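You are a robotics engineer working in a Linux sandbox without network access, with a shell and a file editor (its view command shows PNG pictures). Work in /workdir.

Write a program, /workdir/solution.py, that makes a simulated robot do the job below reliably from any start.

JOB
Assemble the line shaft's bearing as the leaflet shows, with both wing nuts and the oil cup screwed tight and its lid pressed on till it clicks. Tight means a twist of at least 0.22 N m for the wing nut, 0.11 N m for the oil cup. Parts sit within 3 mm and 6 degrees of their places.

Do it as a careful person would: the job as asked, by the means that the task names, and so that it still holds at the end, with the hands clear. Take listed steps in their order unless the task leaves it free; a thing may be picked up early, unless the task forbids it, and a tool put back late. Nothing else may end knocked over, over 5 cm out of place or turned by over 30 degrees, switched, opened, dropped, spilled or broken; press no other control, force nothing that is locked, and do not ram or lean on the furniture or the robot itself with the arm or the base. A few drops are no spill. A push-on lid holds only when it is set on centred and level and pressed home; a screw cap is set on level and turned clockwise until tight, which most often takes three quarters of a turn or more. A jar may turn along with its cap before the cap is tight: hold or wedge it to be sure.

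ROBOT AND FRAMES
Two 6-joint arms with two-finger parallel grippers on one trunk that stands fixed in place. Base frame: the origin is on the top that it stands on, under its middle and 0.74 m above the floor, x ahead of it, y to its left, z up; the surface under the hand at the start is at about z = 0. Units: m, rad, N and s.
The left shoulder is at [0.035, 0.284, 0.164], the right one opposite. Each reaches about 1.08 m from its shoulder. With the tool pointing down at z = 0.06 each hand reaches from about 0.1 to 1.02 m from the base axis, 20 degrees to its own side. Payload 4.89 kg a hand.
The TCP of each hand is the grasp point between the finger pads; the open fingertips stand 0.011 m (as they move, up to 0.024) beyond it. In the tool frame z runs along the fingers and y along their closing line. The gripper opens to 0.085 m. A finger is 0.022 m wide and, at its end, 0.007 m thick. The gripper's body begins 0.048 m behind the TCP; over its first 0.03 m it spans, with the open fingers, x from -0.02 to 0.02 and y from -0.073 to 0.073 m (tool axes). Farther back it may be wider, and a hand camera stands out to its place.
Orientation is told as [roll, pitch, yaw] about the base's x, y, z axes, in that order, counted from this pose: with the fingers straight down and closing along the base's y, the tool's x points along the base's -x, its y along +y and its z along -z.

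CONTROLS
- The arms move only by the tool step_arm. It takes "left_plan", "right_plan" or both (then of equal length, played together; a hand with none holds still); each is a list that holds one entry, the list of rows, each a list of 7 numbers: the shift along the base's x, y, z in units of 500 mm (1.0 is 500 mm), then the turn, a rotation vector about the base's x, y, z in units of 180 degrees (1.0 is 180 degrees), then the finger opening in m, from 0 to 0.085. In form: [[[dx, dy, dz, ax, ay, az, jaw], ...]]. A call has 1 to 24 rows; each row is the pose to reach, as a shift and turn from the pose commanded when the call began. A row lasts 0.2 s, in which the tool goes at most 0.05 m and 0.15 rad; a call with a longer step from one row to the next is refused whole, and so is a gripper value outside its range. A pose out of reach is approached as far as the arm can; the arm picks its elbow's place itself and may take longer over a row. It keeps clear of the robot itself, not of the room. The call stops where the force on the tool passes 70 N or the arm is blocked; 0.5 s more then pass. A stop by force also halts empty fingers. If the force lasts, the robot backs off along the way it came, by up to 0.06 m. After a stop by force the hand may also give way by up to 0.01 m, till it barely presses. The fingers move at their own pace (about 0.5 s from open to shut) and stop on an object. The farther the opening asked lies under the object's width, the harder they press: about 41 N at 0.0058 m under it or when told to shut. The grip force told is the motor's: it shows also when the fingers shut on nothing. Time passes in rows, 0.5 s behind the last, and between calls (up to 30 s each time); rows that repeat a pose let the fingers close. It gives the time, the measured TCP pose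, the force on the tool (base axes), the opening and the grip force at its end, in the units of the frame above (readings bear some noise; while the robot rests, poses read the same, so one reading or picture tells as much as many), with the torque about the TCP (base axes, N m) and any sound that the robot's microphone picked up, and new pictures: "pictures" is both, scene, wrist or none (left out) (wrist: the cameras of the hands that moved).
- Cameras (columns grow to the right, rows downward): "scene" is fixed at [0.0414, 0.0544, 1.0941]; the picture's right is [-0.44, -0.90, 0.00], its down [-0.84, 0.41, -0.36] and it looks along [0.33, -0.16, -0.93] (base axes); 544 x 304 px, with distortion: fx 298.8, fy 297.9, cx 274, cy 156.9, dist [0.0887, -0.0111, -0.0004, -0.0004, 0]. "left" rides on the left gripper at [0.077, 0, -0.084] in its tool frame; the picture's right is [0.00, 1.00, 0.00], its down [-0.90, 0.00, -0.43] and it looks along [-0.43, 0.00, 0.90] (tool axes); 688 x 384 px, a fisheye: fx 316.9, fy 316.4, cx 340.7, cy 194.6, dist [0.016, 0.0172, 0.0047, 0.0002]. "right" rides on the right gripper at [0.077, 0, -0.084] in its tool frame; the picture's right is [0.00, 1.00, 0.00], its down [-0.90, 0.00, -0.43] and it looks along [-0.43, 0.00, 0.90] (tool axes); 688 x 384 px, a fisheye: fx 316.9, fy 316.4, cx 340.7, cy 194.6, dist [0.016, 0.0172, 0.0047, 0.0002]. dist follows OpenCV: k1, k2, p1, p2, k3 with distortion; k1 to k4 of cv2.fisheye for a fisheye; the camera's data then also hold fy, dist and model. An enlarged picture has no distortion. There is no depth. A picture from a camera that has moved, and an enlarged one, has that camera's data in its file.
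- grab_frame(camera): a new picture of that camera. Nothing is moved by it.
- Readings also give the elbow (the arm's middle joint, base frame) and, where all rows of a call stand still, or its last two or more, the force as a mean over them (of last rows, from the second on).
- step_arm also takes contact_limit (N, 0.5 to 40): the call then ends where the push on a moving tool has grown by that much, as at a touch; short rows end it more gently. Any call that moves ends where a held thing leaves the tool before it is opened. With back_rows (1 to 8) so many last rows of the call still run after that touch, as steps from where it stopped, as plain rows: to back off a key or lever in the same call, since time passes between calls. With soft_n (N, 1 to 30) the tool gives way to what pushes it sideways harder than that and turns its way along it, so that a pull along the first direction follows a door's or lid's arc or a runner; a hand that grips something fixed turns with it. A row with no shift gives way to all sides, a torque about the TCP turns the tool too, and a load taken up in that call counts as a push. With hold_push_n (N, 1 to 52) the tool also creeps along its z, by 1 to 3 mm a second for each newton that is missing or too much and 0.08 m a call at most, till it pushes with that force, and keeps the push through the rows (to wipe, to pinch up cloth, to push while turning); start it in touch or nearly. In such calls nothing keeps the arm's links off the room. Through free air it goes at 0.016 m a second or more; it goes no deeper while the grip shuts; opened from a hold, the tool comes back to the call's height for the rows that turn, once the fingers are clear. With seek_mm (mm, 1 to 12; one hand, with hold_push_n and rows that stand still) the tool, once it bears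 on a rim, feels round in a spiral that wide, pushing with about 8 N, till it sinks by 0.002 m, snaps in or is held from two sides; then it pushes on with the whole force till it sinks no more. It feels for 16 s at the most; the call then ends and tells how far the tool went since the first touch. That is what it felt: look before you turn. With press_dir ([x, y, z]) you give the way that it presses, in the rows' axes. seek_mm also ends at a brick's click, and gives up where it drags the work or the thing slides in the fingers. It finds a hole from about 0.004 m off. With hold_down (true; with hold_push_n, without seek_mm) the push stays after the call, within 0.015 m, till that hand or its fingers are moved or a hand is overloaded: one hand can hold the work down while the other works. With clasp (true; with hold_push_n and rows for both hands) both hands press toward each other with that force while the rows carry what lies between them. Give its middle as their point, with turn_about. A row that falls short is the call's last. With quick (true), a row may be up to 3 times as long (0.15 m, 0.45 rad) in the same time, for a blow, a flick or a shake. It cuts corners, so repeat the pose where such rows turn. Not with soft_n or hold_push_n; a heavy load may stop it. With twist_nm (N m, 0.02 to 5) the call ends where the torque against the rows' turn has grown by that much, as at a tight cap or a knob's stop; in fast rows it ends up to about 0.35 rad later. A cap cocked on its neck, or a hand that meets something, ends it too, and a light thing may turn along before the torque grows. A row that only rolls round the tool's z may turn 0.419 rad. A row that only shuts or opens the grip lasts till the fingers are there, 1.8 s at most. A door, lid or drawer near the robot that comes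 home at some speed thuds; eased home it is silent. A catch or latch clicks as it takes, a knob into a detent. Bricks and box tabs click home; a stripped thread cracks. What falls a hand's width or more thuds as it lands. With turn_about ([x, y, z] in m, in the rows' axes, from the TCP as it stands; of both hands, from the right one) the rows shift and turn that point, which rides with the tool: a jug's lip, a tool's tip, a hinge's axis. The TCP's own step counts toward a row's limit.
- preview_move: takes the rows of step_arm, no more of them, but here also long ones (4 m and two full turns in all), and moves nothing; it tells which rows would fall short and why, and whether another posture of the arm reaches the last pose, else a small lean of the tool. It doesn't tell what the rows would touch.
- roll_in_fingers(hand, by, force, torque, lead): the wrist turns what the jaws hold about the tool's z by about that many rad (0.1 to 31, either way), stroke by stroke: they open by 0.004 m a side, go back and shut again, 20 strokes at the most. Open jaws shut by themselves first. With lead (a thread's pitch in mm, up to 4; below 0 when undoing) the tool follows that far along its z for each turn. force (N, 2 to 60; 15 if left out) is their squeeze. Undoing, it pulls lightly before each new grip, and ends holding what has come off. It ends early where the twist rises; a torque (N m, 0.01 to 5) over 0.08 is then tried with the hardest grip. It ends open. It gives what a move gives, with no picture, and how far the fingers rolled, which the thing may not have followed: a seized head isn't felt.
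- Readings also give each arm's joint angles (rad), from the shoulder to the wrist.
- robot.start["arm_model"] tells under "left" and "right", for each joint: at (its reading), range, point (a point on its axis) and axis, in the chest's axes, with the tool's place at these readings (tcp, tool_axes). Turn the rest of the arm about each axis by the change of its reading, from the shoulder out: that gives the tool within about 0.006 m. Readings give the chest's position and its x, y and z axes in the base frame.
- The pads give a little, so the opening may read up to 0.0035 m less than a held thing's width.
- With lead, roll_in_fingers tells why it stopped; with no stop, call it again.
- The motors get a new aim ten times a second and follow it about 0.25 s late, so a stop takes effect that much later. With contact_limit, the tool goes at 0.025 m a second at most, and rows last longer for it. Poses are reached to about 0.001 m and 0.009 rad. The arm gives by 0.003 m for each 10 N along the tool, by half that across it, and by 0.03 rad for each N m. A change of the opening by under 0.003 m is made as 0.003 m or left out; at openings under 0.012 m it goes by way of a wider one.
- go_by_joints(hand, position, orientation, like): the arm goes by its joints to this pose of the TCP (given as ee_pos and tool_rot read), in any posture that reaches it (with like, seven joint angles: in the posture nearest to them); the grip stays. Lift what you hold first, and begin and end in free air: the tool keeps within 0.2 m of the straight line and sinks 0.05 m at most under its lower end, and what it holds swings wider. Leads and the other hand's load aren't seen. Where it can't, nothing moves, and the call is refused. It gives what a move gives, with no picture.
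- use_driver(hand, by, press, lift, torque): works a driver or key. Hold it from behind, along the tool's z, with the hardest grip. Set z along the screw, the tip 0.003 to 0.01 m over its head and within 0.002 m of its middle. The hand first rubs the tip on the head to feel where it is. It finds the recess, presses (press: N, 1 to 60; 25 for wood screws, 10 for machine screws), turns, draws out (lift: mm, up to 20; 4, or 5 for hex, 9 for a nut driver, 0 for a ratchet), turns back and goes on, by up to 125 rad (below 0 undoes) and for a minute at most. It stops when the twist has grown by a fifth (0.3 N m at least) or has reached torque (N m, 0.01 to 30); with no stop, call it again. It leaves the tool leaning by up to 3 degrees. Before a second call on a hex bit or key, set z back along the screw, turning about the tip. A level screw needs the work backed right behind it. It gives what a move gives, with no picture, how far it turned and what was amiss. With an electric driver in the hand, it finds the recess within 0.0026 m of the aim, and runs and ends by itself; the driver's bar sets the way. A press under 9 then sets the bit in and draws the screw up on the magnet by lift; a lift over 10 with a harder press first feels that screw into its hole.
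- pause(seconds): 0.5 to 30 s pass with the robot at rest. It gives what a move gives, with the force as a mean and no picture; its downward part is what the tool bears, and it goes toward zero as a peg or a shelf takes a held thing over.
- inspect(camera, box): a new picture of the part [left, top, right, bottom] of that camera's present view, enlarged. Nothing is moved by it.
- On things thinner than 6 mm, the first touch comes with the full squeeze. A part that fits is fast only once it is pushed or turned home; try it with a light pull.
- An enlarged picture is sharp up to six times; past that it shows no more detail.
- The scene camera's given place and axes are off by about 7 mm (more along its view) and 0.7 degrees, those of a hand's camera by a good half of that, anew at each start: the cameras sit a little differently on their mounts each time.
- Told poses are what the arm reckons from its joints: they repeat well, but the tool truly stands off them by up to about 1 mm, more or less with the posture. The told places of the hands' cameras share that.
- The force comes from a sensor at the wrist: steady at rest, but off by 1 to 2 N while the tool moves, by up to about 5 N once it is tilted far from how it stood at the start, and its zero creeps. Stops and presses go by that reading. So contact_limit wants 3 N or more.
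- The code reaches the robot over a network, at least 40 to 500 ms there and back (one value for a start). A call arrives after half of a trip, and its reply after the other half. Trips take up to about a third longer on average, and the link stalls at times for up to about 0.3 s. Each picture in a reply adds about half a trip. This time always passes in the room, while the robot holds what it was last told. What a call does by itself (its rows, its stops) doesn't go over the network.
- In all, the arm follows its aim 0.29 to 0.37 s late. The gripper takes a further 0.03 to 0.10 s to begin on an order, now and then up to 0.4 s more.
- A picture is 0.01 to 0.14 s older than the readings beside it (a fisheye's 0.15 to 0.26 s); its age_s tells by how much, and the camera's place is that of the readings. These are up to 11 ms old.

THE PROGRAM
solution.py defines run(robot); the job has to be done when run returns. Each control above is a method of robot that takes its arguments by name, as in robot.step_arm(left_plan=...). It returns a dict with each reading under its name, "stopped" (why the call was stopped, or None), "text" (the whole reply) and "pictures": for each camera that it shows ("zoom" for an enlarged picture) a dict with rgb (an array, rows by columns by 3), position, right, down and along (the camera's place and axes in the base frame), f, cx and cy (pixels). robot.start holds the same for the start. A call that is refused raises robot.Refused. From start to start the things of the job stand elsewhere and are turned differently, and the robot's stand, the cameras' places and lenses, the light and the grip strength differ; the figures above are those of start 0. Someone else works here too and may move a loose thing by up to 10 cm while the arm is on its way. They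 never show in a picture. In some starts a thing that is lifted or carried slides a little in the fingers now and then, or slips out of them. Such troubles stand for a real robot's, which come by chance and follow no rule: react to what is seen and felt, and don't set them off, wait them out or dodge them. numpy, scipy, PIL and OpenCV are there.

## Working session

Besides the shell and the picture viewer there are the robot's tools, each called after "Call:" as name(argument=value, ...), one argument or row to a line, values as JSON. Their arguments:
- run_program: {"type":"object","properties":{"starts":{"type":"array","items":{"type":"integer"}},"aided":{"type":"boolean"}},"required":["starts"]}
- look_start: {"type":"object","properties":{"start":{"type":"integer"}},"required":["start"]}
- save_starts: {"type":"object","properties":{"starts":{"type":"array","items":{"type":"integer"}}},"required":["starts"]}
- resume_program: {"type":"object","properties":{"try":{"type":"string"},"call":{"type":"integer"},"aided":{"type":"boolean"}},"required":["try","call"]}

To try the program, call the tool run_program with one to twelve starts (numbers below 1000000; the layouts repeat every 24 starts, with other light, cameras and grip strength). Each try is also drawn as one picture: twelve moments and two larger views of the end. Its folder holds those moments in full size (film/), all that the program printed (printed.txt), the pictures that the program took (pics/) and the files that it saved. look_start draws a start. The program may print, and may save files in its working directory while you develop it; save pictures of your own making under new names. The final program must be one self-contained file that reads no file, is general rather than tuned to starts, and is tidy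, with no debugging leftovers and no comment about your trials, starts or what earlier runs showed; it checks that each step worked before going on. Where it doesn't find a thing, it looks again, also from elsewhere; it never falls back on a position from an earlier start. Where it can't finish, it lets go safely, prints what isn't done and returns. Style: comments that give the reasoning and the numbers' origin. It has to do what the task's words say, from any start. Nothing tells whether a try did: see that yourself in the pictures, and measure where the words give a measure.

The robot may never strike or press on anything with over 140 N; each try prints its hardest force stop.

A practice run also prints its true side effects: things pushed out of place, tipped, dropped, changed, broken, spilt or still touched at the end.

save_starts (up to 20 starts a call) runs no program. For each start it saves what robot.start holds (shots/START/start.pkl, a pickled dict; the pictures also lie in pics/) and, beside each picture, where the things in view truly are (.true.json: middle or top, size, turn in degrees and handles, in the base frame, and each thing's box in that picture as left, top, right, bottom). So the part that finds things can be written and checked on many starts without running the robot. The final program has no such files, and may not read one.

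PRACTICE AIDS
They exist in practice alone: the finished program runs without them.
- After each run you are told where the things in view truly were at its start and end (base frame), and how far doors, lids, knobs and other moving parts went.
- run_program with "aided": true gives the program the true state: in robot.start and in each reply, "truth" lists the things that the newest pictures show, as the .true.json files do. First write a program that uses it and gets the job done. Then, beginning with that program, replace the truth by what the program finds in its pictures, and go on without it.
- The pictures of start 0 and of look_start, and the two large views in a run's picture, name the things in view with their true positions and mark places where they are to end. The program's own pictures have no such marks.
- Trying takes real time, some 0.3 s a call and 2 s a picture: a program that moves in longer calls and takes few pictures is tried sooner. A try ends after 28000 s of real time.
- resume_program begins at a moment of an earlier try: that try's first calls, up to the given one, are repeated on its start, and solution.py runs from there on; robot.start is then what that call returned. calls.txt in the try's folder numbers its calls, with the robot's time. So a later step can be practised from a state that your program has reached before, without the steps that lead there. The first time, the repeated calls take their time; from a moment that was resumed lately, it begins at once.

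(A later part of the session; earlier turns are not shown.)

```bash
        """Press the lid home with the shut fingertips on its knob."""
        arm.jaw = 0.0
        knob = apply(step.target, 0.023 * Z) + fingertip(0) * Z
        cost, tool = self.wound_up(arm, pose(DOWN, knob), knob, self.assembly() + self.loose('leaflet'))
        arm.travel(shift(0.02 * Z) @ screwed(tool, knob, SWEEP / 2))
        arm.line(shift(-0.02 * Z) @ arm.aim, 0.002, contact_limit=5)
        for push in (15, 25, 35):
            reply = arm.follow([arm.aim] * 10, hold_push_n=push)
            if 'click' in reply['text']:
                break
        arm.withdraw()

    def mount(self, step):
        arm = self.nearest_arm(self.base.part) if self.base.part else None
        if not step.part:
            arm = self.fetch(step)
            self.line_up(arm, step)
            (self.start_thread if step.kind in TIGHT else self.set_in)(arm, step)
            self.ride_along()
        finish = {'nut': self.screw_nut, 'cup': self.screw_cup, 'lid': self.press_lid}.get(step.kind)
        if finish:
            finish(arm, step)
        if not self.verify(arm, step):
            step.part = None
            raise Trouble(f'the {step.name} is not in its place')
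        step.done = True

    def recover(self):
        """Get both hands empty and into free air."""
        for arm in self.arms:
            arm.aim = arm.tool
            with contextlib.suppress(Trouble):
                arm.check_load()
        for arm in self.arms:
            if arm.held:
                self.put_down(arm)

    def assemble(self):
        for arm in self.arms:
            # Nothing on the table is higher than 0.27 m, or taller than the parts nearer than 0.45 m.
            arm.line(pose(DOWN, (min(0.45, arm.tool[0, 3]), arm.tool[1, 3], max(0.34, arm.tool[2, 3]))))
        for step in self.steps:
            self.do(step)
            if not step.done:
                break

    def do(self, step):
        self.failed = []
        for _ in range(8):
            try:
                self.recover()
                self.mount(step)
                return
            except Trouble as trouble:
                print(f'{step.name}: {trouble}')
EOF
python - <<'EOF'
s=open('/workdir/dev/p5_motion.py').read()
s=s.replace("        self.held = self.grip = None  # the part in the hand, and its pose in the tool frame\n","        self.held = self.grip = None  # the part in the hand, and its pose in the tool frame\n        self.span = None  # its width between the pads\n")
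a=s.index("    def follow(self"); b=s.index("    def clearances(")
s=s[:a]+'''    def follow(self, poses, **options):
        """Play the poses as rows. Gives the last reply."""
        while len(poses):
            # A row tells its turn from the call's start, so a call has to stay under half a turn.
            turns = np.cumsum([gap(a, b)[1] for a, b in zip([self.aim, *poses], poses[:24])])
            count = np.count_nonzero(turns < 3.0)
            reply = self.call('step_arm', **self.rows(poses[:count]), **options)
            self.aim, poses = poses[count - 1], poses[count:]
            if 'out of reach' in reply['text']:
                reply['stopped'] = reply['stopped'] or 'out of reach'
            if reply['stopped'] or 'hold_push_n' in options:
                self.aim = self.tool
                break
        return reply

    def line(self, T, step=ROW_SHIFT, turning=ROW_TURN, **options):
        """Go straight to a pose, in rows of the given length and turn."""
        distance, turned = gap(self.aim, T)
        count = int(max(1, np.ceil(distance / step), np.ceil(turned / turning)))
        return self.follow(between(self.aim, T, count), **options)

    def set_jaw(self, jaw):
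        self.jaw = float(np.clip(jaw, 0, WIDE))
        return self.follow([self.aim] * 2)

    def check_load(self):
        """If the fingers have shut further, the part is gone: it will lie somewhere below."""
        if self.held and self.width < max(0.002, self.span - 0.007):
            part, self.held = self.held, None
            low = apply(part.T, part.shape.skin)[:, 2].min()
            part.T = shift((0.005 - low) * Z) @ part.T
            raise Trouble(f'the {part.kind} has slipped out')

    def carry(self, T, step=ROW_SHIFT):
        """Go straight to a pose with a part in the hand."""
        reply = self.line(T, step)
        self.check_load()
        if reply['stopped']:
            raise Trouble(f'the {self.name} arm was stopped: {reply["stopped"]}')

    def withdraw(self, by=STAND_OFF):
        self.line(back(self.aim, by), 0.01)

    def let_go(self, spare=RELEASE):
        self.held = None
        self.set_jaw(self.span + 2 * spare)
        self.withdraw()

    def park(self):
        if max(gap(self.aim, self.rest)) > 0.02:
            self.travel(self.rest)

'''+s[b:]
s=s.replace('''            reply = self.follow(rows[1:])
''','''            reply = self.follow(rows[1:])
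            self.check_load()
''')
s=s.replace('''JOINT_COST = np.array([0.5, 0.5, 0.4, 0.25, 0.25, 0.12])  # about metres of travel per radian
BODY_GAP = 0.015
SETTLE = 1.0  # the arm creeps on for about a second after a move, and pictures lag
''','')
s=s.replace('''class Arm(Kinematics):''','''JOINT_COST = np.array([0.5, 0.5, 0.4, 0.25, 0.25, 0.12])  # about metres of travel per radian
BODY_GAP = 0.015
SETTLE = 1.0  # the arm creeps on for about a second after a move, and pictures lag
STAND_OFF = 0.05  # the last stretch to a grasp is made straight, after a look from its start
SPARES = (0.006, 0.003)  # opening to spare at each side of a part: usually, and in a tight spot
RELEASE = 0.003  # and in letting go


class Arm(Kinematics):''')
open('/workdir/dev/p5_motion.py','w').write(s)
s=open('/workdir/dev/p7_grasp.py').read()
s=s.replace('''STAND_OFF = 0.05  # the last stretch to a grasp is made straight, after a look from its start
SPARES = (0.006, 0.003)  # opening to spare at each side of a part: usually, and in a tight spot
RELEASE = 0.003

''','')
s=s.replace("hand_gap(T, jaw, things + [part])","hand_gap(T, jaw, things + [part] * bool(part))")
open('/workdir/dev/p7_grasp.py','w').write(s)
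EOF
cat > tmp/a.py <<'EOF'
exec(open('dev/fake.py').read())
kinds=sys.argv[3].split(',') if len(sys.argv)>3 else None
for f in RUNS[int(sys.argv[1]):int(sys.argv[2])]:
    F=world(f); print(f)
    for step in F.steps:
        parts=F.loose(step.kind)
        if not parts: step.part=Thing(step.kind,step.target); F.things.append(step.part); continue
        part=min(parts,key=lambda t: angle(t.T[:3,2],step.target[:3,2])*(not t.shape.flips)); t0=time.time()
        if not kinds or step.kind in kinds:
            plan=F.plan(step,part)
            if plan:
                p,t,w=plan; T=part.T@p.grasp
                s=f'{p.arm.name} w{p.width*1000:.0f} sp{p.spare*1000:.0f} cost{p.cost:.1f} tilt{np.degrees(angle(T[:3,2],-Z)):.0f}'
                if t: s+=f' -> w{t.width*1000:.0f} at {np.round(w[:3,3],2)} spread{np.degrees(angle(p.grasp[:3,2],t.grasp[:3,2])):.0f}'
                q=t or p; c,T=F.placing(q.arm,step,part,inv(q.grasp),q.width); s+=f' place {c:.1f}'
            else: s='ROUGH '+' '.join(f'{p.cost:.1f}/w{p.width*1000:.0f}' for p in rough_picks(F.nearest_arm(part),part,F.others(part),[]))
            print(f'  {step.name:17s} {np.round(part.middle,3)} t{np.degrees(angle(part.T[:3,2],Z)):.0f} {s} ({time.time()-t0:.1f}s)')
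        part.T=step.target; step.part=part
EOF
python tmp/a.py 0 6 nut,cup,lid > tmp/o1 2>&1 & python tmp/a.py 6 12 nut,cup,lid > tmp/o2 2>&1; wait; cat tmp/o1 tmp/o2 | cut -c1-150
```

```text
runs/009_start108/shots.pkl
  first wing nut    [ 0.328 -0.142  0.018] t112 right w44 sp3 cost1.5 tilt7 -> w18 at [ 0.28 -0.21  0.13] spread105 place 0.4 (1.3s)
  second wing nut   [ 0.264 -0.243  0.017] t112 right w44 sp3 cost1.6 tilt8 -> w18 at [ 0.29 -0.21  0.13] spread120 place 0.4 (0.7s)
  oil cup           [ 0.468 -0.239  0.015] t58 right w30 sp6 cost0.8 tilt32 -> w30 at [0.27 0.19 0.12] spread90 place 0.3 (4.7s)
  lid               [ 0.216 -0.213  0.014] t10 ROUGH 0.3/w14 0.5/w14 0.6/w14 0.8/w14 0.9/w14 (5.4s)
runs/009_start109/shots.pkl
  first wing nut    [ 0.36  -0.092  0.01 ] t94 ROUGH 0.7/w38 0.7/w38 0.7/w38 0.9/w12 0.9/w12 (3.3s)
  second wing nut   [ 0.3   -0.338  0.012] t135 right w44 sp3 cost1.7 tilt15 -> w18 at [ 0.29 -0.21  0.13] spread150 place 0.4 (0.8s)
  oil cup           [ 0.46  -0.283  0.015] t90 right w30 sp6 cost0.3 tilt15 -> w30 at [0.43 0.19 0.12] spread105 place 0.3 (2.5s)
  lid               [ 0.287 -0.152  0.022] t0 right w14 sp6 cost0.6 tilt0 place 0.3 (2.9s)
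runs/010_start101/shots.pkl
  first wing nut    [ 0.291 -0.491  0.008] t112 right w44 sp3 cost2.7 tilt7 -> w18 at [0.27 0.19 0.13] spread105 place 0.4 (0.4s)
  second wing nut   [ 0.364 -0.451  0.017] t113 right w44 sp3 cost1.9 tilt8 -> w18 at [0.27 0.19 0.13] spread105 place 0.4 (0.9s)
  oil cup           [ 0.248 -0.234  0.015] t58 right w30 sp6 cost0.8 tilt32 -> w30 at [ 0.29 -0.21  0.13] spread90 place 0.3 (2.7s)
  lid               [ 0.379 -0.262  0.022] t0 right w14 sp6 cost0.6 tilt0 place 0.4 (2.8s)
runs/010_start103/shots.pkl
  first wing nut    [ 0.407 -0.329  0.009] t92 ROUGH 0.5/w12 0.5/w12 0.5/w12 0.7/w11 0.7/w11 (4.7s)
  second wing nut   [ 0.391 -0.158  0.018] t95 ROUGH 0.4/w11 0.4/w11 0.7/w12 1.1/w12 1.1/w12 (5.7s)
  oil cup           [ 0.396 -0.086  0.017] t101 right w30 sp6 cost0.3 tilt19 -> w30 at [ 0.28 -0.21  0.13] spread120 place 0.3 (3.6s)
  lid               [ 0.368 -0.248  0.021] t1 right w14 sp6 cost0.6 tilt1 place 0.3 (2.1s)
runs/010_start106/shots.pkl
  first wing nut    [ 0.279 -0.212  0.016] t112 right w44 sp3 cost2.2 tilt8 -> w18 at [ 0.28 -0.21  0.13] spread120 place 0.4 (0.4s)
  second wing nut   [ 0.361 -0.151  0.013] t154 right w44 sp3 cost1.1 tilt4 -> w18 at [ 0.28 -0.21  0.13] spread150 place 1.2 (1.1s)
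  oil cup           [ 0.337 -0.403  0.014] t58 right w30 sp3 cost1.6 tilt58 place 0.3 (0.8s)
  lid               [ 0.354 -0.261  0.023] t8 right w14 sp6 cost0.7 tilt8 place 0.3 (1.9s)
runs/010_start107/shots.pkl
  first wing nut    [ 0.416 -0.25   0.007] t112 ROUGH 0.6/w11 0.6/w11 1.0/w11 1.0/w11 1.2/w12 (3.4s)
  second wing nut   [ 0.218 -0.317  0.01 ] t129 ROUGH 0.7/w22 0.8/w22 0.9/w22 1.7/w22 2.0/w20 (3.4s)
  oil cup           [ 0.366 -0.229  0.014] t58 right w30 sp3 cost2.4 tilt43 -> w30 at [0.44 0.19 0.12] spread90 place 0.8 (2.0s)
  lid               [ 0.219 -0.377  0.013] t11 ROUGH 0.4/w32 1.0/w32 1.6/w32 1.7/w14 1.8/w14 (6.3s)
runs/010_start110/shots.pkl
  first wing nut    [ 0.43  -0.136  0.008] t93 ROUGH 0.5/w11 0.5/w11 0.9/w11 0.9/w11 1.0/w11 (3.5s)
  second wing nut   [ 0.214 -0.305  0.008] t101 ROUGH 0.9/w12 1.0/w12 1.1/w12 1.1/w12 1.6/w38 (3.7s)
  oil cup           [ 0.421 -0.415  0.014] t90 right w30 sp6 cost0.3 tilt16 -> w30 at [0.27 0.19 0.13] spread105 place 0.3 (3.8s)
  lid               [ 0.342 -0.296  0.022] t0 right w14 sp6 cost0.6 tilt0 place 0.4 (3.1s)
runs/010_start113/shots.pkl
  first wing nut    [ 0.356 -0.151  0.017] t113 right w44 sp3 cost1.8 tilt7 -> w18 at [ 0.28 -0.21  0.13] spread120 place 0.4 (1.1s)
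  second wing nut   [ 0.436 -0.14   0.011] t135 right w44 sp3 cost1.5 tilt15 -> w18 at [ 0.29 -0.21  0.13] spread150 place 0.4 (0.7s)
  oil cup           [ 0.372 -0.321  0.025] t92 right w30 sp6 cost0.3 tilt13 -> w30 at [0.27 0.19 0.13] spread105 place 0.3 (3.4s)
  lid               [ 0.414 -0.246  0.023] t1 right w14 sp6 cost0.6 tilt1 place 0.4 (2.0s)
runs/010_start117/shots.pkl
  first wing nut    [ 0.273 -0.409  0.016] t112 ROUGH 0.8/w12 0.8/w12 1.0/w21 1.0/w21 2.0/w22 (3.6s)
  second wing nut   [ 0.407 -0.423  0.016] t131 right w44 sp6 cost1.8 tilt18 -> w18 at [0.27 0.19 0.14] spread135 place 0.4 (0.4s)
  oil cup           [ 0.43  -0.242  0.024] t92 right w30 sp6 cost0.3 tilt13 -> w30 at [0.27 0.19 0.13] spread105 place 0.3 (4.0s)
  lid               [ 0.27  -0.32   0.022] t0 right w14 sp6 cost2.6 tilt0 place 0.4 (2.1s)
runs/010_start118/shots.pkl
  first wing nut    [ 0.346 -0.463  0.008] t112 ROUGH 0.7/w22 0.7/w22 0.7/w12 1.2/w12 1.2/w12 (5.5s)
  second wing nut   [ 0.341 -0.397  0.017] t112 right w44 sp3 cost1.7 tilt7 -> w18 at [0.27 0.19 0.13] spread105 place 0.9 (0.9s)
  oil cup           [ 0.44  -0.463  0.014] t60 right w30 sp3 cost1.7 tilt60 place 0.3 (0.8s)
  lid               [ 0.291 -0.347  0.023] t1 right w14 sp6 cost1.8 tilt1 place 0.4 (1.7s)
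runs/010_start97/shots.pkl
  first wing nut    [ 0.389 -0.091  0.009] t93 ROUGH 0.5/w11 0.5/w11 0.5/w11 0.6/w38 0.6/w38 (2.9s)
  second wing nut   [ 0.403 -0.338  0.006] t112 right w44 sp6 cost2.3 tilt7 -> w18 at [ 0.28 -0.21  0.13] spread105 place 0.4 (0.4s)
  oil cup           [ 0.504 -0.3    0.014] t90 right w30 sp6 cost0.3 tilt16 -> w30 at [0.43 0.19 0.12] spread105 place 0.3 (2.5s)
  lid               [ 0.323 -0.337  0.014] t46 right w14 sp6 cost1.4 tilt46 place 0.4 (1.0s)
runs/010_start99/shots.pkl
  first wing nut    [ 0.358 -0.225  0.017] t112 ROUGH 0.7/w12 0.7/w12 1.1/w12 1.8/w11 1.8/w11 (3.3s)
  second wing nut   [ 0.42  -0.093  0.017] t113 right w44 sp3 cost1.4 tilt8 -> w18 at [0.44 0.09 0.13] spread105 place 0.4 (0.7s)
  oil cup           [ 0.324 -0.309  0.014] t58 right w30 sp3 cost2.4 tilt58 place 0.3 (0.8s)
  lid               [ 0.443 -0.224  0.012] t0 right w14 sp6 cost0.6 tilt0 place 0.4 (2.3s)
```

```bash
cd /workdir; wc -l dev/*.py; cat mk.sh
```

```text
    42 dev/ba.py
    42 dev/collect.py
    39 dev/dims.py
    48 dev/dims2.py
    12 dev/e1.py
    13 dev/e2.py
    14 dev/fake.py
    60 dev/h.py
    30 dev/off.py
   310 dev/p1_geometry.py
    53 dev/p2_models.py
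   157 dev/p3_arm.py
   182 dev/p4_view.py
   293 dev/p5_motion.py
   213 dev/p6_find.py
   222 dev/p7_grasp.py
   646 dev/p8_job.py
    15 dev/sets.py
    57 dev/x0.py
  2448 total
#!/bin/bash
# mk.sh experiment.py [checkpoint.pkl]
cd /workdir
cat dev/p[1-9]_*.py dev/h.py $1 > solution.py
if [ -n "$2" ]; then python - <<PY >> solution.py
import base64,zlib,pickle,sys
b=open('$2','rb').read(); print('STATE=%r'%base64.b64encode(zlib.compress(b)).decode()); print('resume at call',pickle.loads(b)['n'],file=sys.stderr)
PY
else echo "STATE=None" >> solution.py; fi
python -m py_compile solution.py
```

```bash
cd /workdir; cat dev/p1_*.py dev/p2_*.py dev/p3_*.py
```

```text
import collections
import contextlib
import functools
import itertools

import cv2
import numpy as np
from scipy import ndimage
from scipy.sparse import csgraph
from scipy.spatial.transform import Rotation

MM = 0.001
X, Y, Z = np.eye(3)


# ------------------------------------------------------------------ geometry

def unit(v):
    v = np.asarray(v, float)
    return v / (np.linalg.norm(v, axis=-1, keepdims=True) + 1e-12)


def turn(vector):
    return Rotation.from_rotvec(vector).as_matrix()


def rotvec(R):
    return Rotation.from_matrix(R).as_rotvec()


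def pose(R=np.eye(3), p=(0, 0, 0)):
    """A 4 x 4 pose, or a stack of them."""
    R, p = np.asarray(R), np.asarray(p)
    T = np.zeros(np.broadcast_shapes(R.shape[:-2], p.shape[:-1]) + (4, 4))
    T[..., :3, :3], T[..., :3, 3], T[..., 3, 3] = R, p, 1
    return T


def shift(v):
    return pose(p=v)


def spin(vector):
    return pose(turn(vector))


def back(tool, by):
    """A tool's pose drawn back along its fingers."""
    return tool @ shift(-by * Z)


def screwed(T, axis, by, pitch=0.0):
    """A pose turned clockwise about the plumb line through a point, sinking as on a thread."""
    by = np.asarray(by)[..., None]
    return shift(axis - by * pitch / (2 * np.pi) * Z) @ spin(-by * Z) @ shift(-axis) @ T


def inv(T):
    return np.linalg.inv(T)


def apply(T, points):
    """Points carried by a pose; a stack of poses gives a stack of point sets."""
    points = np.asarray(points)
    origin = T[..., :3, 3] if points.ndim == 1 else T[..., None, :3, 3]
    return points @ np.swapaxes(T[..., :3, :3], -1, -2) + origin


def frame(y, z, p=(0, 0, 0)):
    """The pose with this z axis whose y axis lies nearest to the one given."""
    z = unit(z)
    x = unit(np.cross(y, z))
    return pose(np.stack(np.broadcast_arrays(x, np.cross(z, x), z), -1), p)


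def angle(a, b):
    return np.arccos(np.clip(np.sum(unit(a) * unit(b), -1), -1, 1))


def gap(A, B):
    """Distance and angle between two poses."""
    return (np.linalg.norm(A[:3, 3] - B[:3, 3]),
            np.linalg.norm(rotvec(A[:3, :3] @ B[:3, :3].T)))


def between(A, B, steps):
    """Poses on the straight way from A (left out) to B."""
    s = np.arange(1, steps + 1)[:, None] / steps
    R = turn(s * rotvec(B[:3, :3] @ A[:3, :3].T)) @ A[:3, :3]
    return pose(R, A[:3, 3] + s * (B[:3, 3] - A[:3, 3]))


def heading(a):
    return np.stack([np.cos(a), np.sin(a), np.zeros_like(a)], -1)


def circle(count):
    return np.arange(count) * 2 * np.pi / count


def sphere(count):
    """Directions spread evenly all round (a Fibonacci lattice)."""
    k = np.arange(count)
    z = 1 - (2 * k + 1) / count
    return heading(k * np.pi * (3 - 5 ** 0.5)) * np.sqrt(1 - z * z)[:, None] + z[:, None] * Z


# -------------------------------------------------------------------- shapes

def outline_distance(outline, points):
    """Signed distance of 2-d points from a polygon, below zero inside."""
    nearest = np.full(points.shape[:-1], np.inf)
    inside = np.zeros(points.shape[:-1], bool)
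    for a, b in zip(outline, np.roll(outline, -1, 0)):
        e, d = b - a, points - a
        s = np.clip(d @ e / (e @ e), 0, 1)
        nearest = np.minimum(nearest, np.linalg.norm(d - s[..., None] * e, axis=-1))
        if e[1]:
            crosses = (a[1] > points[..., 1]) != (b[1] > points[..., 1])
            inside ^= crosses & (d[..., 0] < d[..., 1] * e[0] / e[1])
    return np.where(inside, -nearest, nearest)


class Solid:
    """An outline (mm) drawn out from low to high or, without them, spun about an axis.

    Drawn out along z it is given as (x, y), along y as (x, z); spun, as (radius, height).
    """
    FACETS = 40

    def __init__(self, outline, low=None, high=None, axis='z', at=(0, 0, 0)):
        outline = np.array(outline, float) * MM
        if cv2.contourArea(outline.astype(np.float32), oriented=True) < 0:
            outline = outline[::-1]
        self.outline = outline
        self.span = None if low is None else (low * MM, high * MM)
        self.order = [0, 1, 2] if axis == 'z' else [0, 2, 1]
        self.at = np.array(at) * MM

    def edges(self):
        """Each edge as its two ends and the normals of the two faces that meet there."""
        o = self.outline
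        along = unit(np.roll(o, -1, 0) - o)
        normal = np.stack([along[:, 1], -along[:, 0]], 1)
        found = []
        for a, b, before, n in zip(o, np.roll(o, -1, 0), np.roll(normal, 1, 0), normal):
            if self.span:
                low, high = self.span
                found += [[(*a, low), (*a, high), (*before, 0), (*n, 0)],
                          [(*a, low), (*b, low), (*n, 0), -Z], [(*a, high), (*b, high), (*n, 0), Z]]
                continue
            half = np.pi / self.FACETS
            for t in circle(self.FACETS):
                def spun(v, by):
                    return v[0] * np.cos(t + by), v[0] * np.sin(t + by), v[1]
                if a[0] > 0:
                    found.append([spun(a, -half), spun(a, half), spun(before, 0), spun(n, 0)])
                if a[0] + b[0] > 0 and abs(n[0]) > 0.05:
                    found.append([spun(a, 0), spun(b, 0), spun(n, -half), spun(n, half)])
        found = np.array(found)[..., self.order]
        found[:, :2] += self.at
        return found

    def distance(self, axes):
        """Signed distance on the grid that three coordinate lists span."""
        u, v, w = (axes[k] - self.at[k] for k in self.order)
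        if self.span:
            flat = outline_distance(self.outline, np.stack(np.meshgrid(u, v, indexing='ij'), -1))
            flat = flat[:, :, None].astype(np.float32)
            end = np.maximum(self.span[0] - w, w - self.span[1]).astype(np.float32)
            d = (np.hypot(np.maximum(flat, 0), np.maximum(end, 0))
                 + np.minimum(np.maximum(flat, end), 0))
        else:
            # The axis is no surface, so the outline's points on it are moved past it.
            outline = np.where((self.outline[:, :1] == 0) & [True, False], -1.0, self.outline)
            radius, step = np.hypot(u[:, None], v), 0.1 * MM
            radii = np.arange(0, radius.max() + 2 * step, step)
            table = outline_distance(outline, np.stack(np.meshgrid(radii, w, indexing='ij'), -1))
            d = table.astype(np.float32)[np.rint(radius / step).astype(int)]
        return d.transpose(self.order)


class Shape:
    """A rigid thing: points along its edges to match with pictures, and a distance grid
    that tells what is hidden and what would collide.

    It looks the same 'fold' times in a turn about its z axis (0: it is round), and with
    'flips' also upside down. 'only' picks the edge points that are to be matched.
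    """
    SIGHTS = sphere(400)

    def __init__(self, solids, holes=(), voxel=0.5 * MM, spacing=MM, fold=2, flips=False, only=None):
        self.fold, self.flips, self.sketches = fold, flips, {}
        edges = np.concatenate([s.edges() for s in solids])
        corners = edges[:, :2].reshape(-1, 3)
        self.low, self.high = corners.min(0), corners.max(0)
        self.middle = (self.low + self.high) / 2
        self.radius = np.linalg.norm(corners - self.middle, axis=1).max()
        self.voxel, self.origin = voxel, self.low - 12 * voxel
        axes = [np.arange(a, b + 12.5 * voxel, voxel) for a, b in zip(self.origin, self.high)]
        self.grid = solids[0].distance(axes)
        for s in solids[1:]:
            self.grid = np.minimum(self.grid, s.distance(axes))
        for s in holes:
            self.grid = np.maximum(self.grid, -s.distance(axes))
            rims = s.edges()
            rims[:, 2:] *= -1
            rims[:, 2:, 2] *= -1
            edges = np.concatenate([edges, rims])
        self.grid = np.ascontiguousarray(self.grid)

        a, b, n1, n2 = edges.transpose(1, 0, 2)
        length = np.linalg.norm(b - a, axis=1)
        count = np.maximum(1, np.rint(length / spacing)).astype(int)
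        k = np.repeat(np.arange(len(edges)), count)
        s = np.concatenate([(np.arange(c) + 0.5) / c for c in count])
        points = a[k] + s[:, None] * (b - a)[k]
        outward = unit(n1 + n2)[k]
        # Edges that lie buried where two solids join are dropped.
        keep = ((self.distance(points + 1.2 * voxel * outward) > 0.3 * voxel)
                & (np.abs(self.distance(points)) < voxel))
        keep &= only(points) if only else True
        k = k[keep]
        self.points, self.outward = points[keep], outward[keep]
        self.tangent, self.normals = unit(b - a)[k], (n1[k], n2[k])
        self.length = (length / count)[k]
        self.sharp = angle(n1, n2)[k] > np.radians(28)
        cell = np.floor(self.points / (self.radius / 6)).astype(int)
        self.skin = self.points[np.unique(cell, axis=0, return_index=True)[1]]

    def distance(self, points):
        """Signed distance from the surface; outside the grid a close lower bound."""
        index = (points.reshape(-1, 3) - self.origin) / self.voxel
        within = np.clip(index, 0, np.array(self.grid.shape) - 1)
        d = ndimage.map_coordinates(self.grid, within.T, order=1, prefilter=False)
        beyond = np.linalg.norm(index - within, axis=1) * self.voxel
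        rim = 12 * self.voxel
        d = np.where(beyond > 0, np.sqrt(d * d + beyond * (beyond + 2 * rim)), d)
        return d.reshape(points.shape[:-1])

    def hides(self, points, eye):
        """Whether the shape stands between each of the points and the eye."""
        ray = unit(eye - points)
        with np.errstate(divide='ignore', invalid='ignore'):
            ends = np.stack([self.low - points, self.high - points]) / ray
        enter = np.maximum(np.nanmax(ends.min(0), 1), 0)
        leave = np.minimum(np.nanmin(ends.max(0), 1), np.linalg.norm(eye - points, axis=1))
        hidden = leave > enter
        s = enter[hidden, None] + (leave - enter)[hidden, None] * np.linspace(0.15, 1, 24) ** 2
        probes = points[hidden, None] + s[..., None] * ray[hidden, None]
        index = np.rint((probes - self.origin) / self.voxel).astype(int)
        hidden[hidden] = (self.grid[tuple(index.transpose(2, 0, 1))] < -0.4 * self.voxel).any(1)
        return hidden

    def visible(self, eye, every=1):
        """Which edge points show from the eye, and which of these lie on a contour."""
        sight = eye - self.points
        front1, front2 = (np.sum(n * sight, 1) > 0 for n in self.normals)
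        contour = front1 != front2
        k = np.flatnonzero(contour | (self.sharp & front1))[::every]
        k = k[~self.hides(self.points[k] + 0.7 * self.voxel * self.outward[k], eye)]
        return k, contour[k]

    def sketch(self, sight, count=48):
        """A few edge points that stand for the look from one of SIGHTS, and the length of
        edge that shows from there."""
        if sight not in self.sketches:
            direction = self.SIGHTS[sight]
            k, contour = self.visible(self.middle + 0.27 * direction, 2)
            length = self.length[k] * np.linalg.norm(np.cross(self.tangent[k], direction), axis=1)
            run = np.cumsum(np.r_[0, length * np.where(contour, 1.0, 0.6)])
            chosen = np.r_[0, k][np.searchsorted(run, (np.arange(count) + 0.5) / count * run[-1])]
            self.sketches[sight] = chosen, run[-1]
        return self.sketches[sight]

    def twins(self, steps=24):
        """The poses, in its own frame, in which it looks the same."""
        turns = spin(circle(self.fold or steps)[:, None] * Z)
        if self.flips:
            flip = shift(self.middle) @ spin(np.pi * X) @ shift(-self.middle)
            turns = np.concatenate([turns, turns @ flip])
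        return turns

    def apart(self, A, B):
        """How far the shape's rim is from pose to pose, whichever way round it is."""
        moved = np.linalg.norm(apply(A, self.middle) - apply(B, self.middle), axis=-1)
        R = np.swapaxes(A[..., None, :3, :3], -1, -2) @ B[..., None, :3, :3] @ self.twins(60)[:, :3, :3]
        cosine = (np.trace(R, axis1=-2, axis2=-1).max(-1) - 1) / 2
        return moved + self.radius * np.arccos(np.clip(cosine, -1, 1))


def box(x, y, z, at=(0, 0, 0)):
    """A block of x by y mm about a middle, between the two heights z."""
    corners = np.array([(-1, -1), (1, -1), (1, 1), (-1, 1)]) * (x / 2, y / 2)
    return Solid(corners, *z, at=at)


def mirrored(half):
    """A whole outline from its half at x above 0."""
    return list(half) + [(-x, z) for x, z in half[::-1]]


def hexagon(radius, start=0.0):
    return radius * heading(circle(6) + start)[:, :2]


def ring(inner, outer, low, high, at=(0, 0, 0)):
    return Solid([(inner, low), (outer, low), (outer, high), (inner, high)], at=at)




def half_octagon(across):
    """The outline of a half brass: half an octagon, less the 25.6 mm bore."""
    a, b = across / 2, across / 2 * np.tan(np.pi / 8)
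    bore = 12.8 * heading(np.linspace(0, -np.pi, 17))[:, :2]
    return [(-a, 0), (-a, -b), (-b, -a), (b, -a), (a, -b), (a, 0)] + bore.tolist()


@functools.cache
def shapes():
    """The kit, in mm, as measured from the hand cameras' pictures. Each part's z axis points
    up when it is mounted, except the shaft's, which runs along it."""
    stud = [(0, 60), (5, 60), (5, 98.6), (4, 100), (0, 100)]
    block = mirrored([(8, 46), (19.3, 57.3), (19.3, 65.2), (76, 65.2), (76, 30)])
    shaft = [(12.5, 29), (17.8, 29), (17.8, 34.8), (12.5, 34.8), (12.5, 54), (11.5, 55), (0, 55)]
    spacer = [(5.55, 0), (12.4, 0), (13.05, 0.6), (13.05, 11.4), (12.4, 12), (5.55, 12)]
    yoke = mirrored([(8.5, 7), (16, 0), (74.8, 0), (74.8, 11.8), (40, 11.8), (22, 20.7)])
    hub = [(5.3, 0.9), (6.15, 0), (10, 0), (8.85, 11), (5.3, 11)]
    wing = [(8.6, 2), (21.9, 12.1), (21.8, 21), (18, 24.8), (12.2, 23.9), (7, 11)]
    cup = [(0, 0), (3.6, 0), (3.6, 7), (8, 7), (8, 11.7), (14.9, 15.9), (14.9, 38), (12.65, 38),
           (12.65, 18), (0, 18)]
    lid = [(0, 0), (11.5, 0), (12.45, 1), (12.45, 6), (16, 6), (16, 9), (7, 11), (7, 20),
           (5.5, 23), (0, 23)]
    peg = [(0, 9), (4.4, 9), (4.4, 17), (3.2, 18.5), (0, 18.5)]
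    board = box(199.5, 219.5, (0, 10))
    cradles = [box(8, width, (9, top), (x, -62 + y, 0)) for x in (-5, 85)
               for width, top, y in ((52, 19, 0), (6, 29.5, -16), (6, 29.5, 16))]
    fine, coarse = dict(voxel=0.35 * MM, spacing=0.7 * MM), dict(voxel=MM, spacing=1.5 * MM)
    return {
        'pedestal': Shape(
            [box(240, 130, (0, 22)), box(208, 55, (22, 35)), Solid(block, -20, 20, 'y')]
            + [Solid(stud, at=(x, 0, 0)) for x in (-60, 60)]
            + [Solid(hexagon(8.7), 31, 38.5, at=(x, 0, 0)) for x in (-91.5, 91.5)], **coarse),
        'leaflet': Shape([Solid([(-97, 0), (97, 0), (97, 265), (75, 265)], -210, 210, 'y')],
                         voxel=4 * MM, spacing=4 * MM, fold=1,
                         only=lambda p: (p[:, 0] < 0.66 * p[:, 2] - 0.095) & (p[:, 2] < 0.1)),
        'left board': Shape([board, *cradles] + [Solid(peg, at=(-62, y, 0)) for y in (-5, 55)],
                            fold=1, **coarse),
        'right board': Shape([board, ring(4.1, 14.1, 9, 20, (74, 30, 0)), ring(12, 19.1, 9, 20, (74, -50, 0))]
                             + [Solid(peg, at=(30, y, 0)) for y in (-10, 70)], fold=1, **coarse),
        'brass': Shape([Solid(half_octagon(38), -20.9, 20.9, 'y'),
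                        Solid(half_octagon(49.7), 20.8, 25.9, 'y'),
                        Solid(half_octagon(49.7), -25.9, -20.8, 'y')]),
        'shaft': Shape([Solid(shaft + [(r, -z) for r, z in shaft[::-1]])], fold=0, flips=True),
        'spacer': Shape([Solid(spacer)], fold=0, flips=True, **fine),
        'yoke': Shape([Solid(yoke, -19.7, 19.7, 'y'), ring(4.1, 14, 15, 38.3)],
                      [ring(0, 5.75, 0, 11.8, (x, 0, 0)) for x in (-60, 60)]),
        'nut': Shape([Solid(hub), Solid(wing, -2.1, 2.1, 'y'),
                      Solid([(-x, z) for x, z in wing], -2.1, 2.1, 'y')], **fine),
        'cup': Shape([Solid(cup), Solid(hexagon(10), 6, 11)], fold=6, **fine),
        'lid': Shape([Solid(lid)], fold=0, **fine),
    }
# ---------------------------------------------------------------------- arms

# Link lengths, as robot.start['arm_model'] gives them: upper arm, forearm, the offsets of
# upper arm and wrist from the first axis, the wrist's cross link, and wrist to TCP.
UPPER_ARM, FOREARM, UPPER_OFFSET, WRIST_OFFSET, WRIST_LINK, TOOL = (
    0.425, 0.392, 0.138, 0.134, 0.100, 0.242)
DOWN = np.diag([-1.0, 1.0, -1.0])  # the tool's axes at roll = pitch = yaw = 0
WIDE = 0.085
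ROW_SHIFT, ROW_TURN = 0.045, 0.14  # just under what one row may do


def fingertip(jaw):
    """How far the fingertips stand beyond the TCP. They swing on 57.5 mm links, which gives
    the stated 11 mm when open and 24 mm when shut."""
    return np.sqrt(0.0575 ** 2 - (jaw / 2 - 0.0057) ** 2) - 0.033


@functools.lru_cache(64)
def gripper_boxes(jaw):
    """The hand as boxes (pose in the tool frame, half sizes), measured in the other hand's
    pictures. The two pads come first."""
    tip, y = fingertip(jaw), jaw / 2
    swing = (WIDE - jaw) / WIDE

    def link(a, b, width, thickness, s):
        a, b = (np.array([0, s * v[0], v[1]]) for v in (a, b))
        return frame(Y, b - a, (a + b) / 2), (width / 2, thickness / 2, np.linalg.norm(b - a) / 2)

    hinge, knuckle = (y + 0.0075, tip - 0.0445), (y + 0.0255, tip - 0.051)
    outer = (0.0635 - 0.008 * swing, -0.094 + 0.024 * swing)
    links = [((y + 0.0035, tip - 0.0375), (y + 0.0035, tip), 0.022, 0.007),
             ((y + 0.010, tip - 0.040), (y + 0.010, tip - 0.006), 0.015, 0.007),
             ((y + 0.001, tip - 0.0445), (knuckle[0] + 0.004, knuckle[1]), 0.028, 0.015),
             ((0.0132, -0.077), hinge, 0.036, 0.013), (outer, knuckle, 0.026, 0.013)]
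    return [link(*v, s) for v in links for s in (1, -1)] + [
        (shift([0, 0, -0.068]), (0.020, 0.036, 0.020)),  # palm
        (shift([0, 0, -0.130]), (0.038, 0.042, 0.045)),  # body
        (shift([-0.045, 0, -0.104]), (0.010, 0.020, 0.020)),  # plug
        (pose(turn(-0.445 * Y), [0.082, 0, -0.098]), (0.015, 0.022, 0.014))]  # camera


@functools.lru_cache(64)
def gripper_points(jaw):
    """Points on the hand's surface, densest on the fingertips."""
    found = []
    for k, (T, half) in enumerate(gripper_boxes(jaw)):
        spacing = 0.0045 if k < 2 else 0.007 if k < 4 else 0.012 if k < 10 else 0.02
        axes = [np.linspace(-h, h, int(np.ceil(2 * h / spacing)) + 1) for h in half]
        grid = np.stack(np.meshgrid(*axes), -1).reshape(-1, 3)
        found.append(apply(T, grid[(np.abs(grid) > np.array(half) - 1e-6).any(1)]))
    return np.concatenate(found)


def gripper_distance(jaw, points, skip=0):
    """Distance of points (tool frame) from the hand, leaving out its first boxes."""
    nearest = np.full(points.shape[:-1], np.inf)
    for T, half in gripper_boxes(jaw)[skip:]:
        d = np.abs(apply(inv(T), points)) - half
        outside = np.linalg.norm(np.maximum(d, 0), axis=-1)
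        nearest = np.minimum(nearest, outside + np.minimum(d.max(-1), 0))
    return nearest


class Kinematics:
    """One arm in the posture it starts in: elbow up, wrist not flipped."""

    # Spheres along the links: from joint, to joint, radius, count. The joints are numbered
    # as joints() returns them. The first 16 spheres are base, shoulder and upper arm, the
    # last 12 the wrist's end and the hand.
    LINKS = [(0, 1, 0.068, 3), (1, 2, 0.062, 3), (2, 3, 0.056, 10), (3, 4, 0.058, 3),
             (4, 5, 0.043, 10), (5, 6, 0.043, 4), (6, 7, 0.043, 3), (7, 8, 0.042, 5),
             (9, 9, 0.022, 1), (10, 11, 0.022, 3), (12, 13, 0.022, 3)]
    RADII = np.concatenate([[r] * n for _, _, r, n in LINKS])

    def __init__(self, start, name):
        model = start['arm_model'][name]
        self.side = -1 if name == 'left' else 1
        self.base = np.array(start['chest position']) + model['point'][0]
        self.limits = np.delete(np.array(model['range']), 2, 0) + [0.03, -0.03]
        # Stay clear of the stretched elbow and of the wrist's singular postures.
        self.limits[2, 0], self.limits[4] = 0.3, (0.25, np.pi - 0.25)

    def joints(self, q):
        """The tool's pose, and the joints' places from the foot to the fingers."""
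        q = np.moveaxis(np.asarray(q), -1, 0)[..., None]
        ahead = heading(self.side * q[0][..., 0])
        across = np.cross(Z, ahead)
        aside = self.side * across

        def leaning(a):
            return ahead * np.sin(a) + Z * np.cos(a)

        pitch = q[1] + q[2] - q[3]
        link = leaning(pitch + np.pi / 2)
        z = -leaning(pitch) * np.sin(q[4]) + aside * np.cos(q[4])
        x = -link * np.cos(q[5]) - self.side * np.cross(z, link) * np.sin(q[5])
        y = np.cross(z, x)
        shoulder = self.base + UPPER_OFFSET * aside
        elbow = shoulder + UPPER_ARM * leaning(q[1])
        inner = elbow - 0.131 * aside
        wrist = inner + FOREARM * leaning(q[1] + q[2])
        cross = wrist + (WRIST_OFFSET - 0.007) * aside
        hub = cross + WRIST_LINK * link
        tcp = hub + TOOL * z
        places = [self.base * (1, 1, 0.2) + 0 * z, self.base + 0 * z, shoulder, elbow, inner,
                  wrist, cross, hub, tcp - 0.1 * z, tcp + 0.08 * x - 0.098 * z,
                  tcp + 0.05 * y - 0.075 * z, tcp + 0.03 * y,
                  tcp - 0.05 * y - 0.075 * z, tcp - 0.03 * y]
        return pose(np.stack([x, y, z], -1), tcp), places

    def spheres(self, q):
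        T, at = self.joints(q)
        return T, np.stack([at[a] + s * (at[b] - at[a]) for a, b, _, n in self.LINKS
                            for s in np.linspace(0, 1, n)], -2)

    def allowed(self, q):
        """Within the joints' ranges, with the wrist ahead of the first axis."""
        pitch = q[..., 1] + q[..., 2] - q[..., 3]
        reach = (UPPER_ARM * np.sin(q[..., 1]) + FOREARM * np.sin(q[..., 1] + q[..., 2])
                 + WRIST_LINK * np.cos(pitch))
        return ((q > self.limits[:, 0]) & (q < self.limits[:, 1])).all(-1) & (reach > 0.05)

    def solve(self, T):
        """Joint angles for tool poses; not a number where there are none."""
        x, z = T[..., :3, 0], T[..., :3, 2]
        hub = T[..., :3, 3] - TOOL * z - self.base
        with np.errstate(invalid='ignore'):
            reach = np.sqrt(hub[..., 0] ** 2 + hub[..., 1] ** 2 - WRIST_OFFSET ** 2)
            yaw = np.arctan2(hub[..., 1], hub[..., 0]) - np.arctan2(self.side * WRIST_OFFSET, reach)
            ahead = heading(yaw)
            bend = np.arccos(self.side * np.sum(np.cross(Z, ahead) * z, -1))
            pitch = np.arctan2(-np.sum(z * ahead, -1), -z[..., 2])
            link = ahead * np.cos(pitch)[..., None] - Z * np.sin(pitch)[..., None]
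            roll = self.side * np.arctan2(-np.sum(x * np.cross(z, link), -1), -np.sum(x * link, -1))
            u, v = reach - WRIST_LINK * np.cos(pitch), hub[..., 2] + WRIST_LINK * np.sin(pitch)
            elbow = np.arccos((u * u + v * v - UPPER_ARM ** 2 - FOREARM ** 2)
                              / (2 * UPPER_ARM * FOREARM))
            lift = np.arctan2(u, v) - np.arctan2(FOREARM * np.sin(elbow),
                                                 UPPER_ARM + FOREARM * np.cos(elbow))
        q = np.stack([self.side * yaw, lift, elbow, lift + elbow - pitch, bend, roll], -1)
        return np.where(self.allowed(q)[..., None], q, np.nan)

    def self_clearance(self, spheres):
        """How far the arm is from where the robot refuses to fold it further. The spare
        gaps are those at which preview_move begins to object."""
        least = np.inf
        for a, b, spare in ((slice(32, None), slice(0, 16), 0.025), (slice(24, 32), slice(0, 3), 0.042),
                            (slice(40, None), slice(19, 28), 0.02)):
            d = np.linalg.norm(spheres[..., a, None, :] - spheres[..., None, b, :], axis=-1)
            d -= self.RADII[a, None] + self.RADII[b] + spare
            least = np.minimum(least, d.min((-1, -2)))
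        return least


LENS = frame([-0.9025, 0, -0.4307], [-0.4307, 0, 0.9025], [0.077, 0, -0.0845])
```

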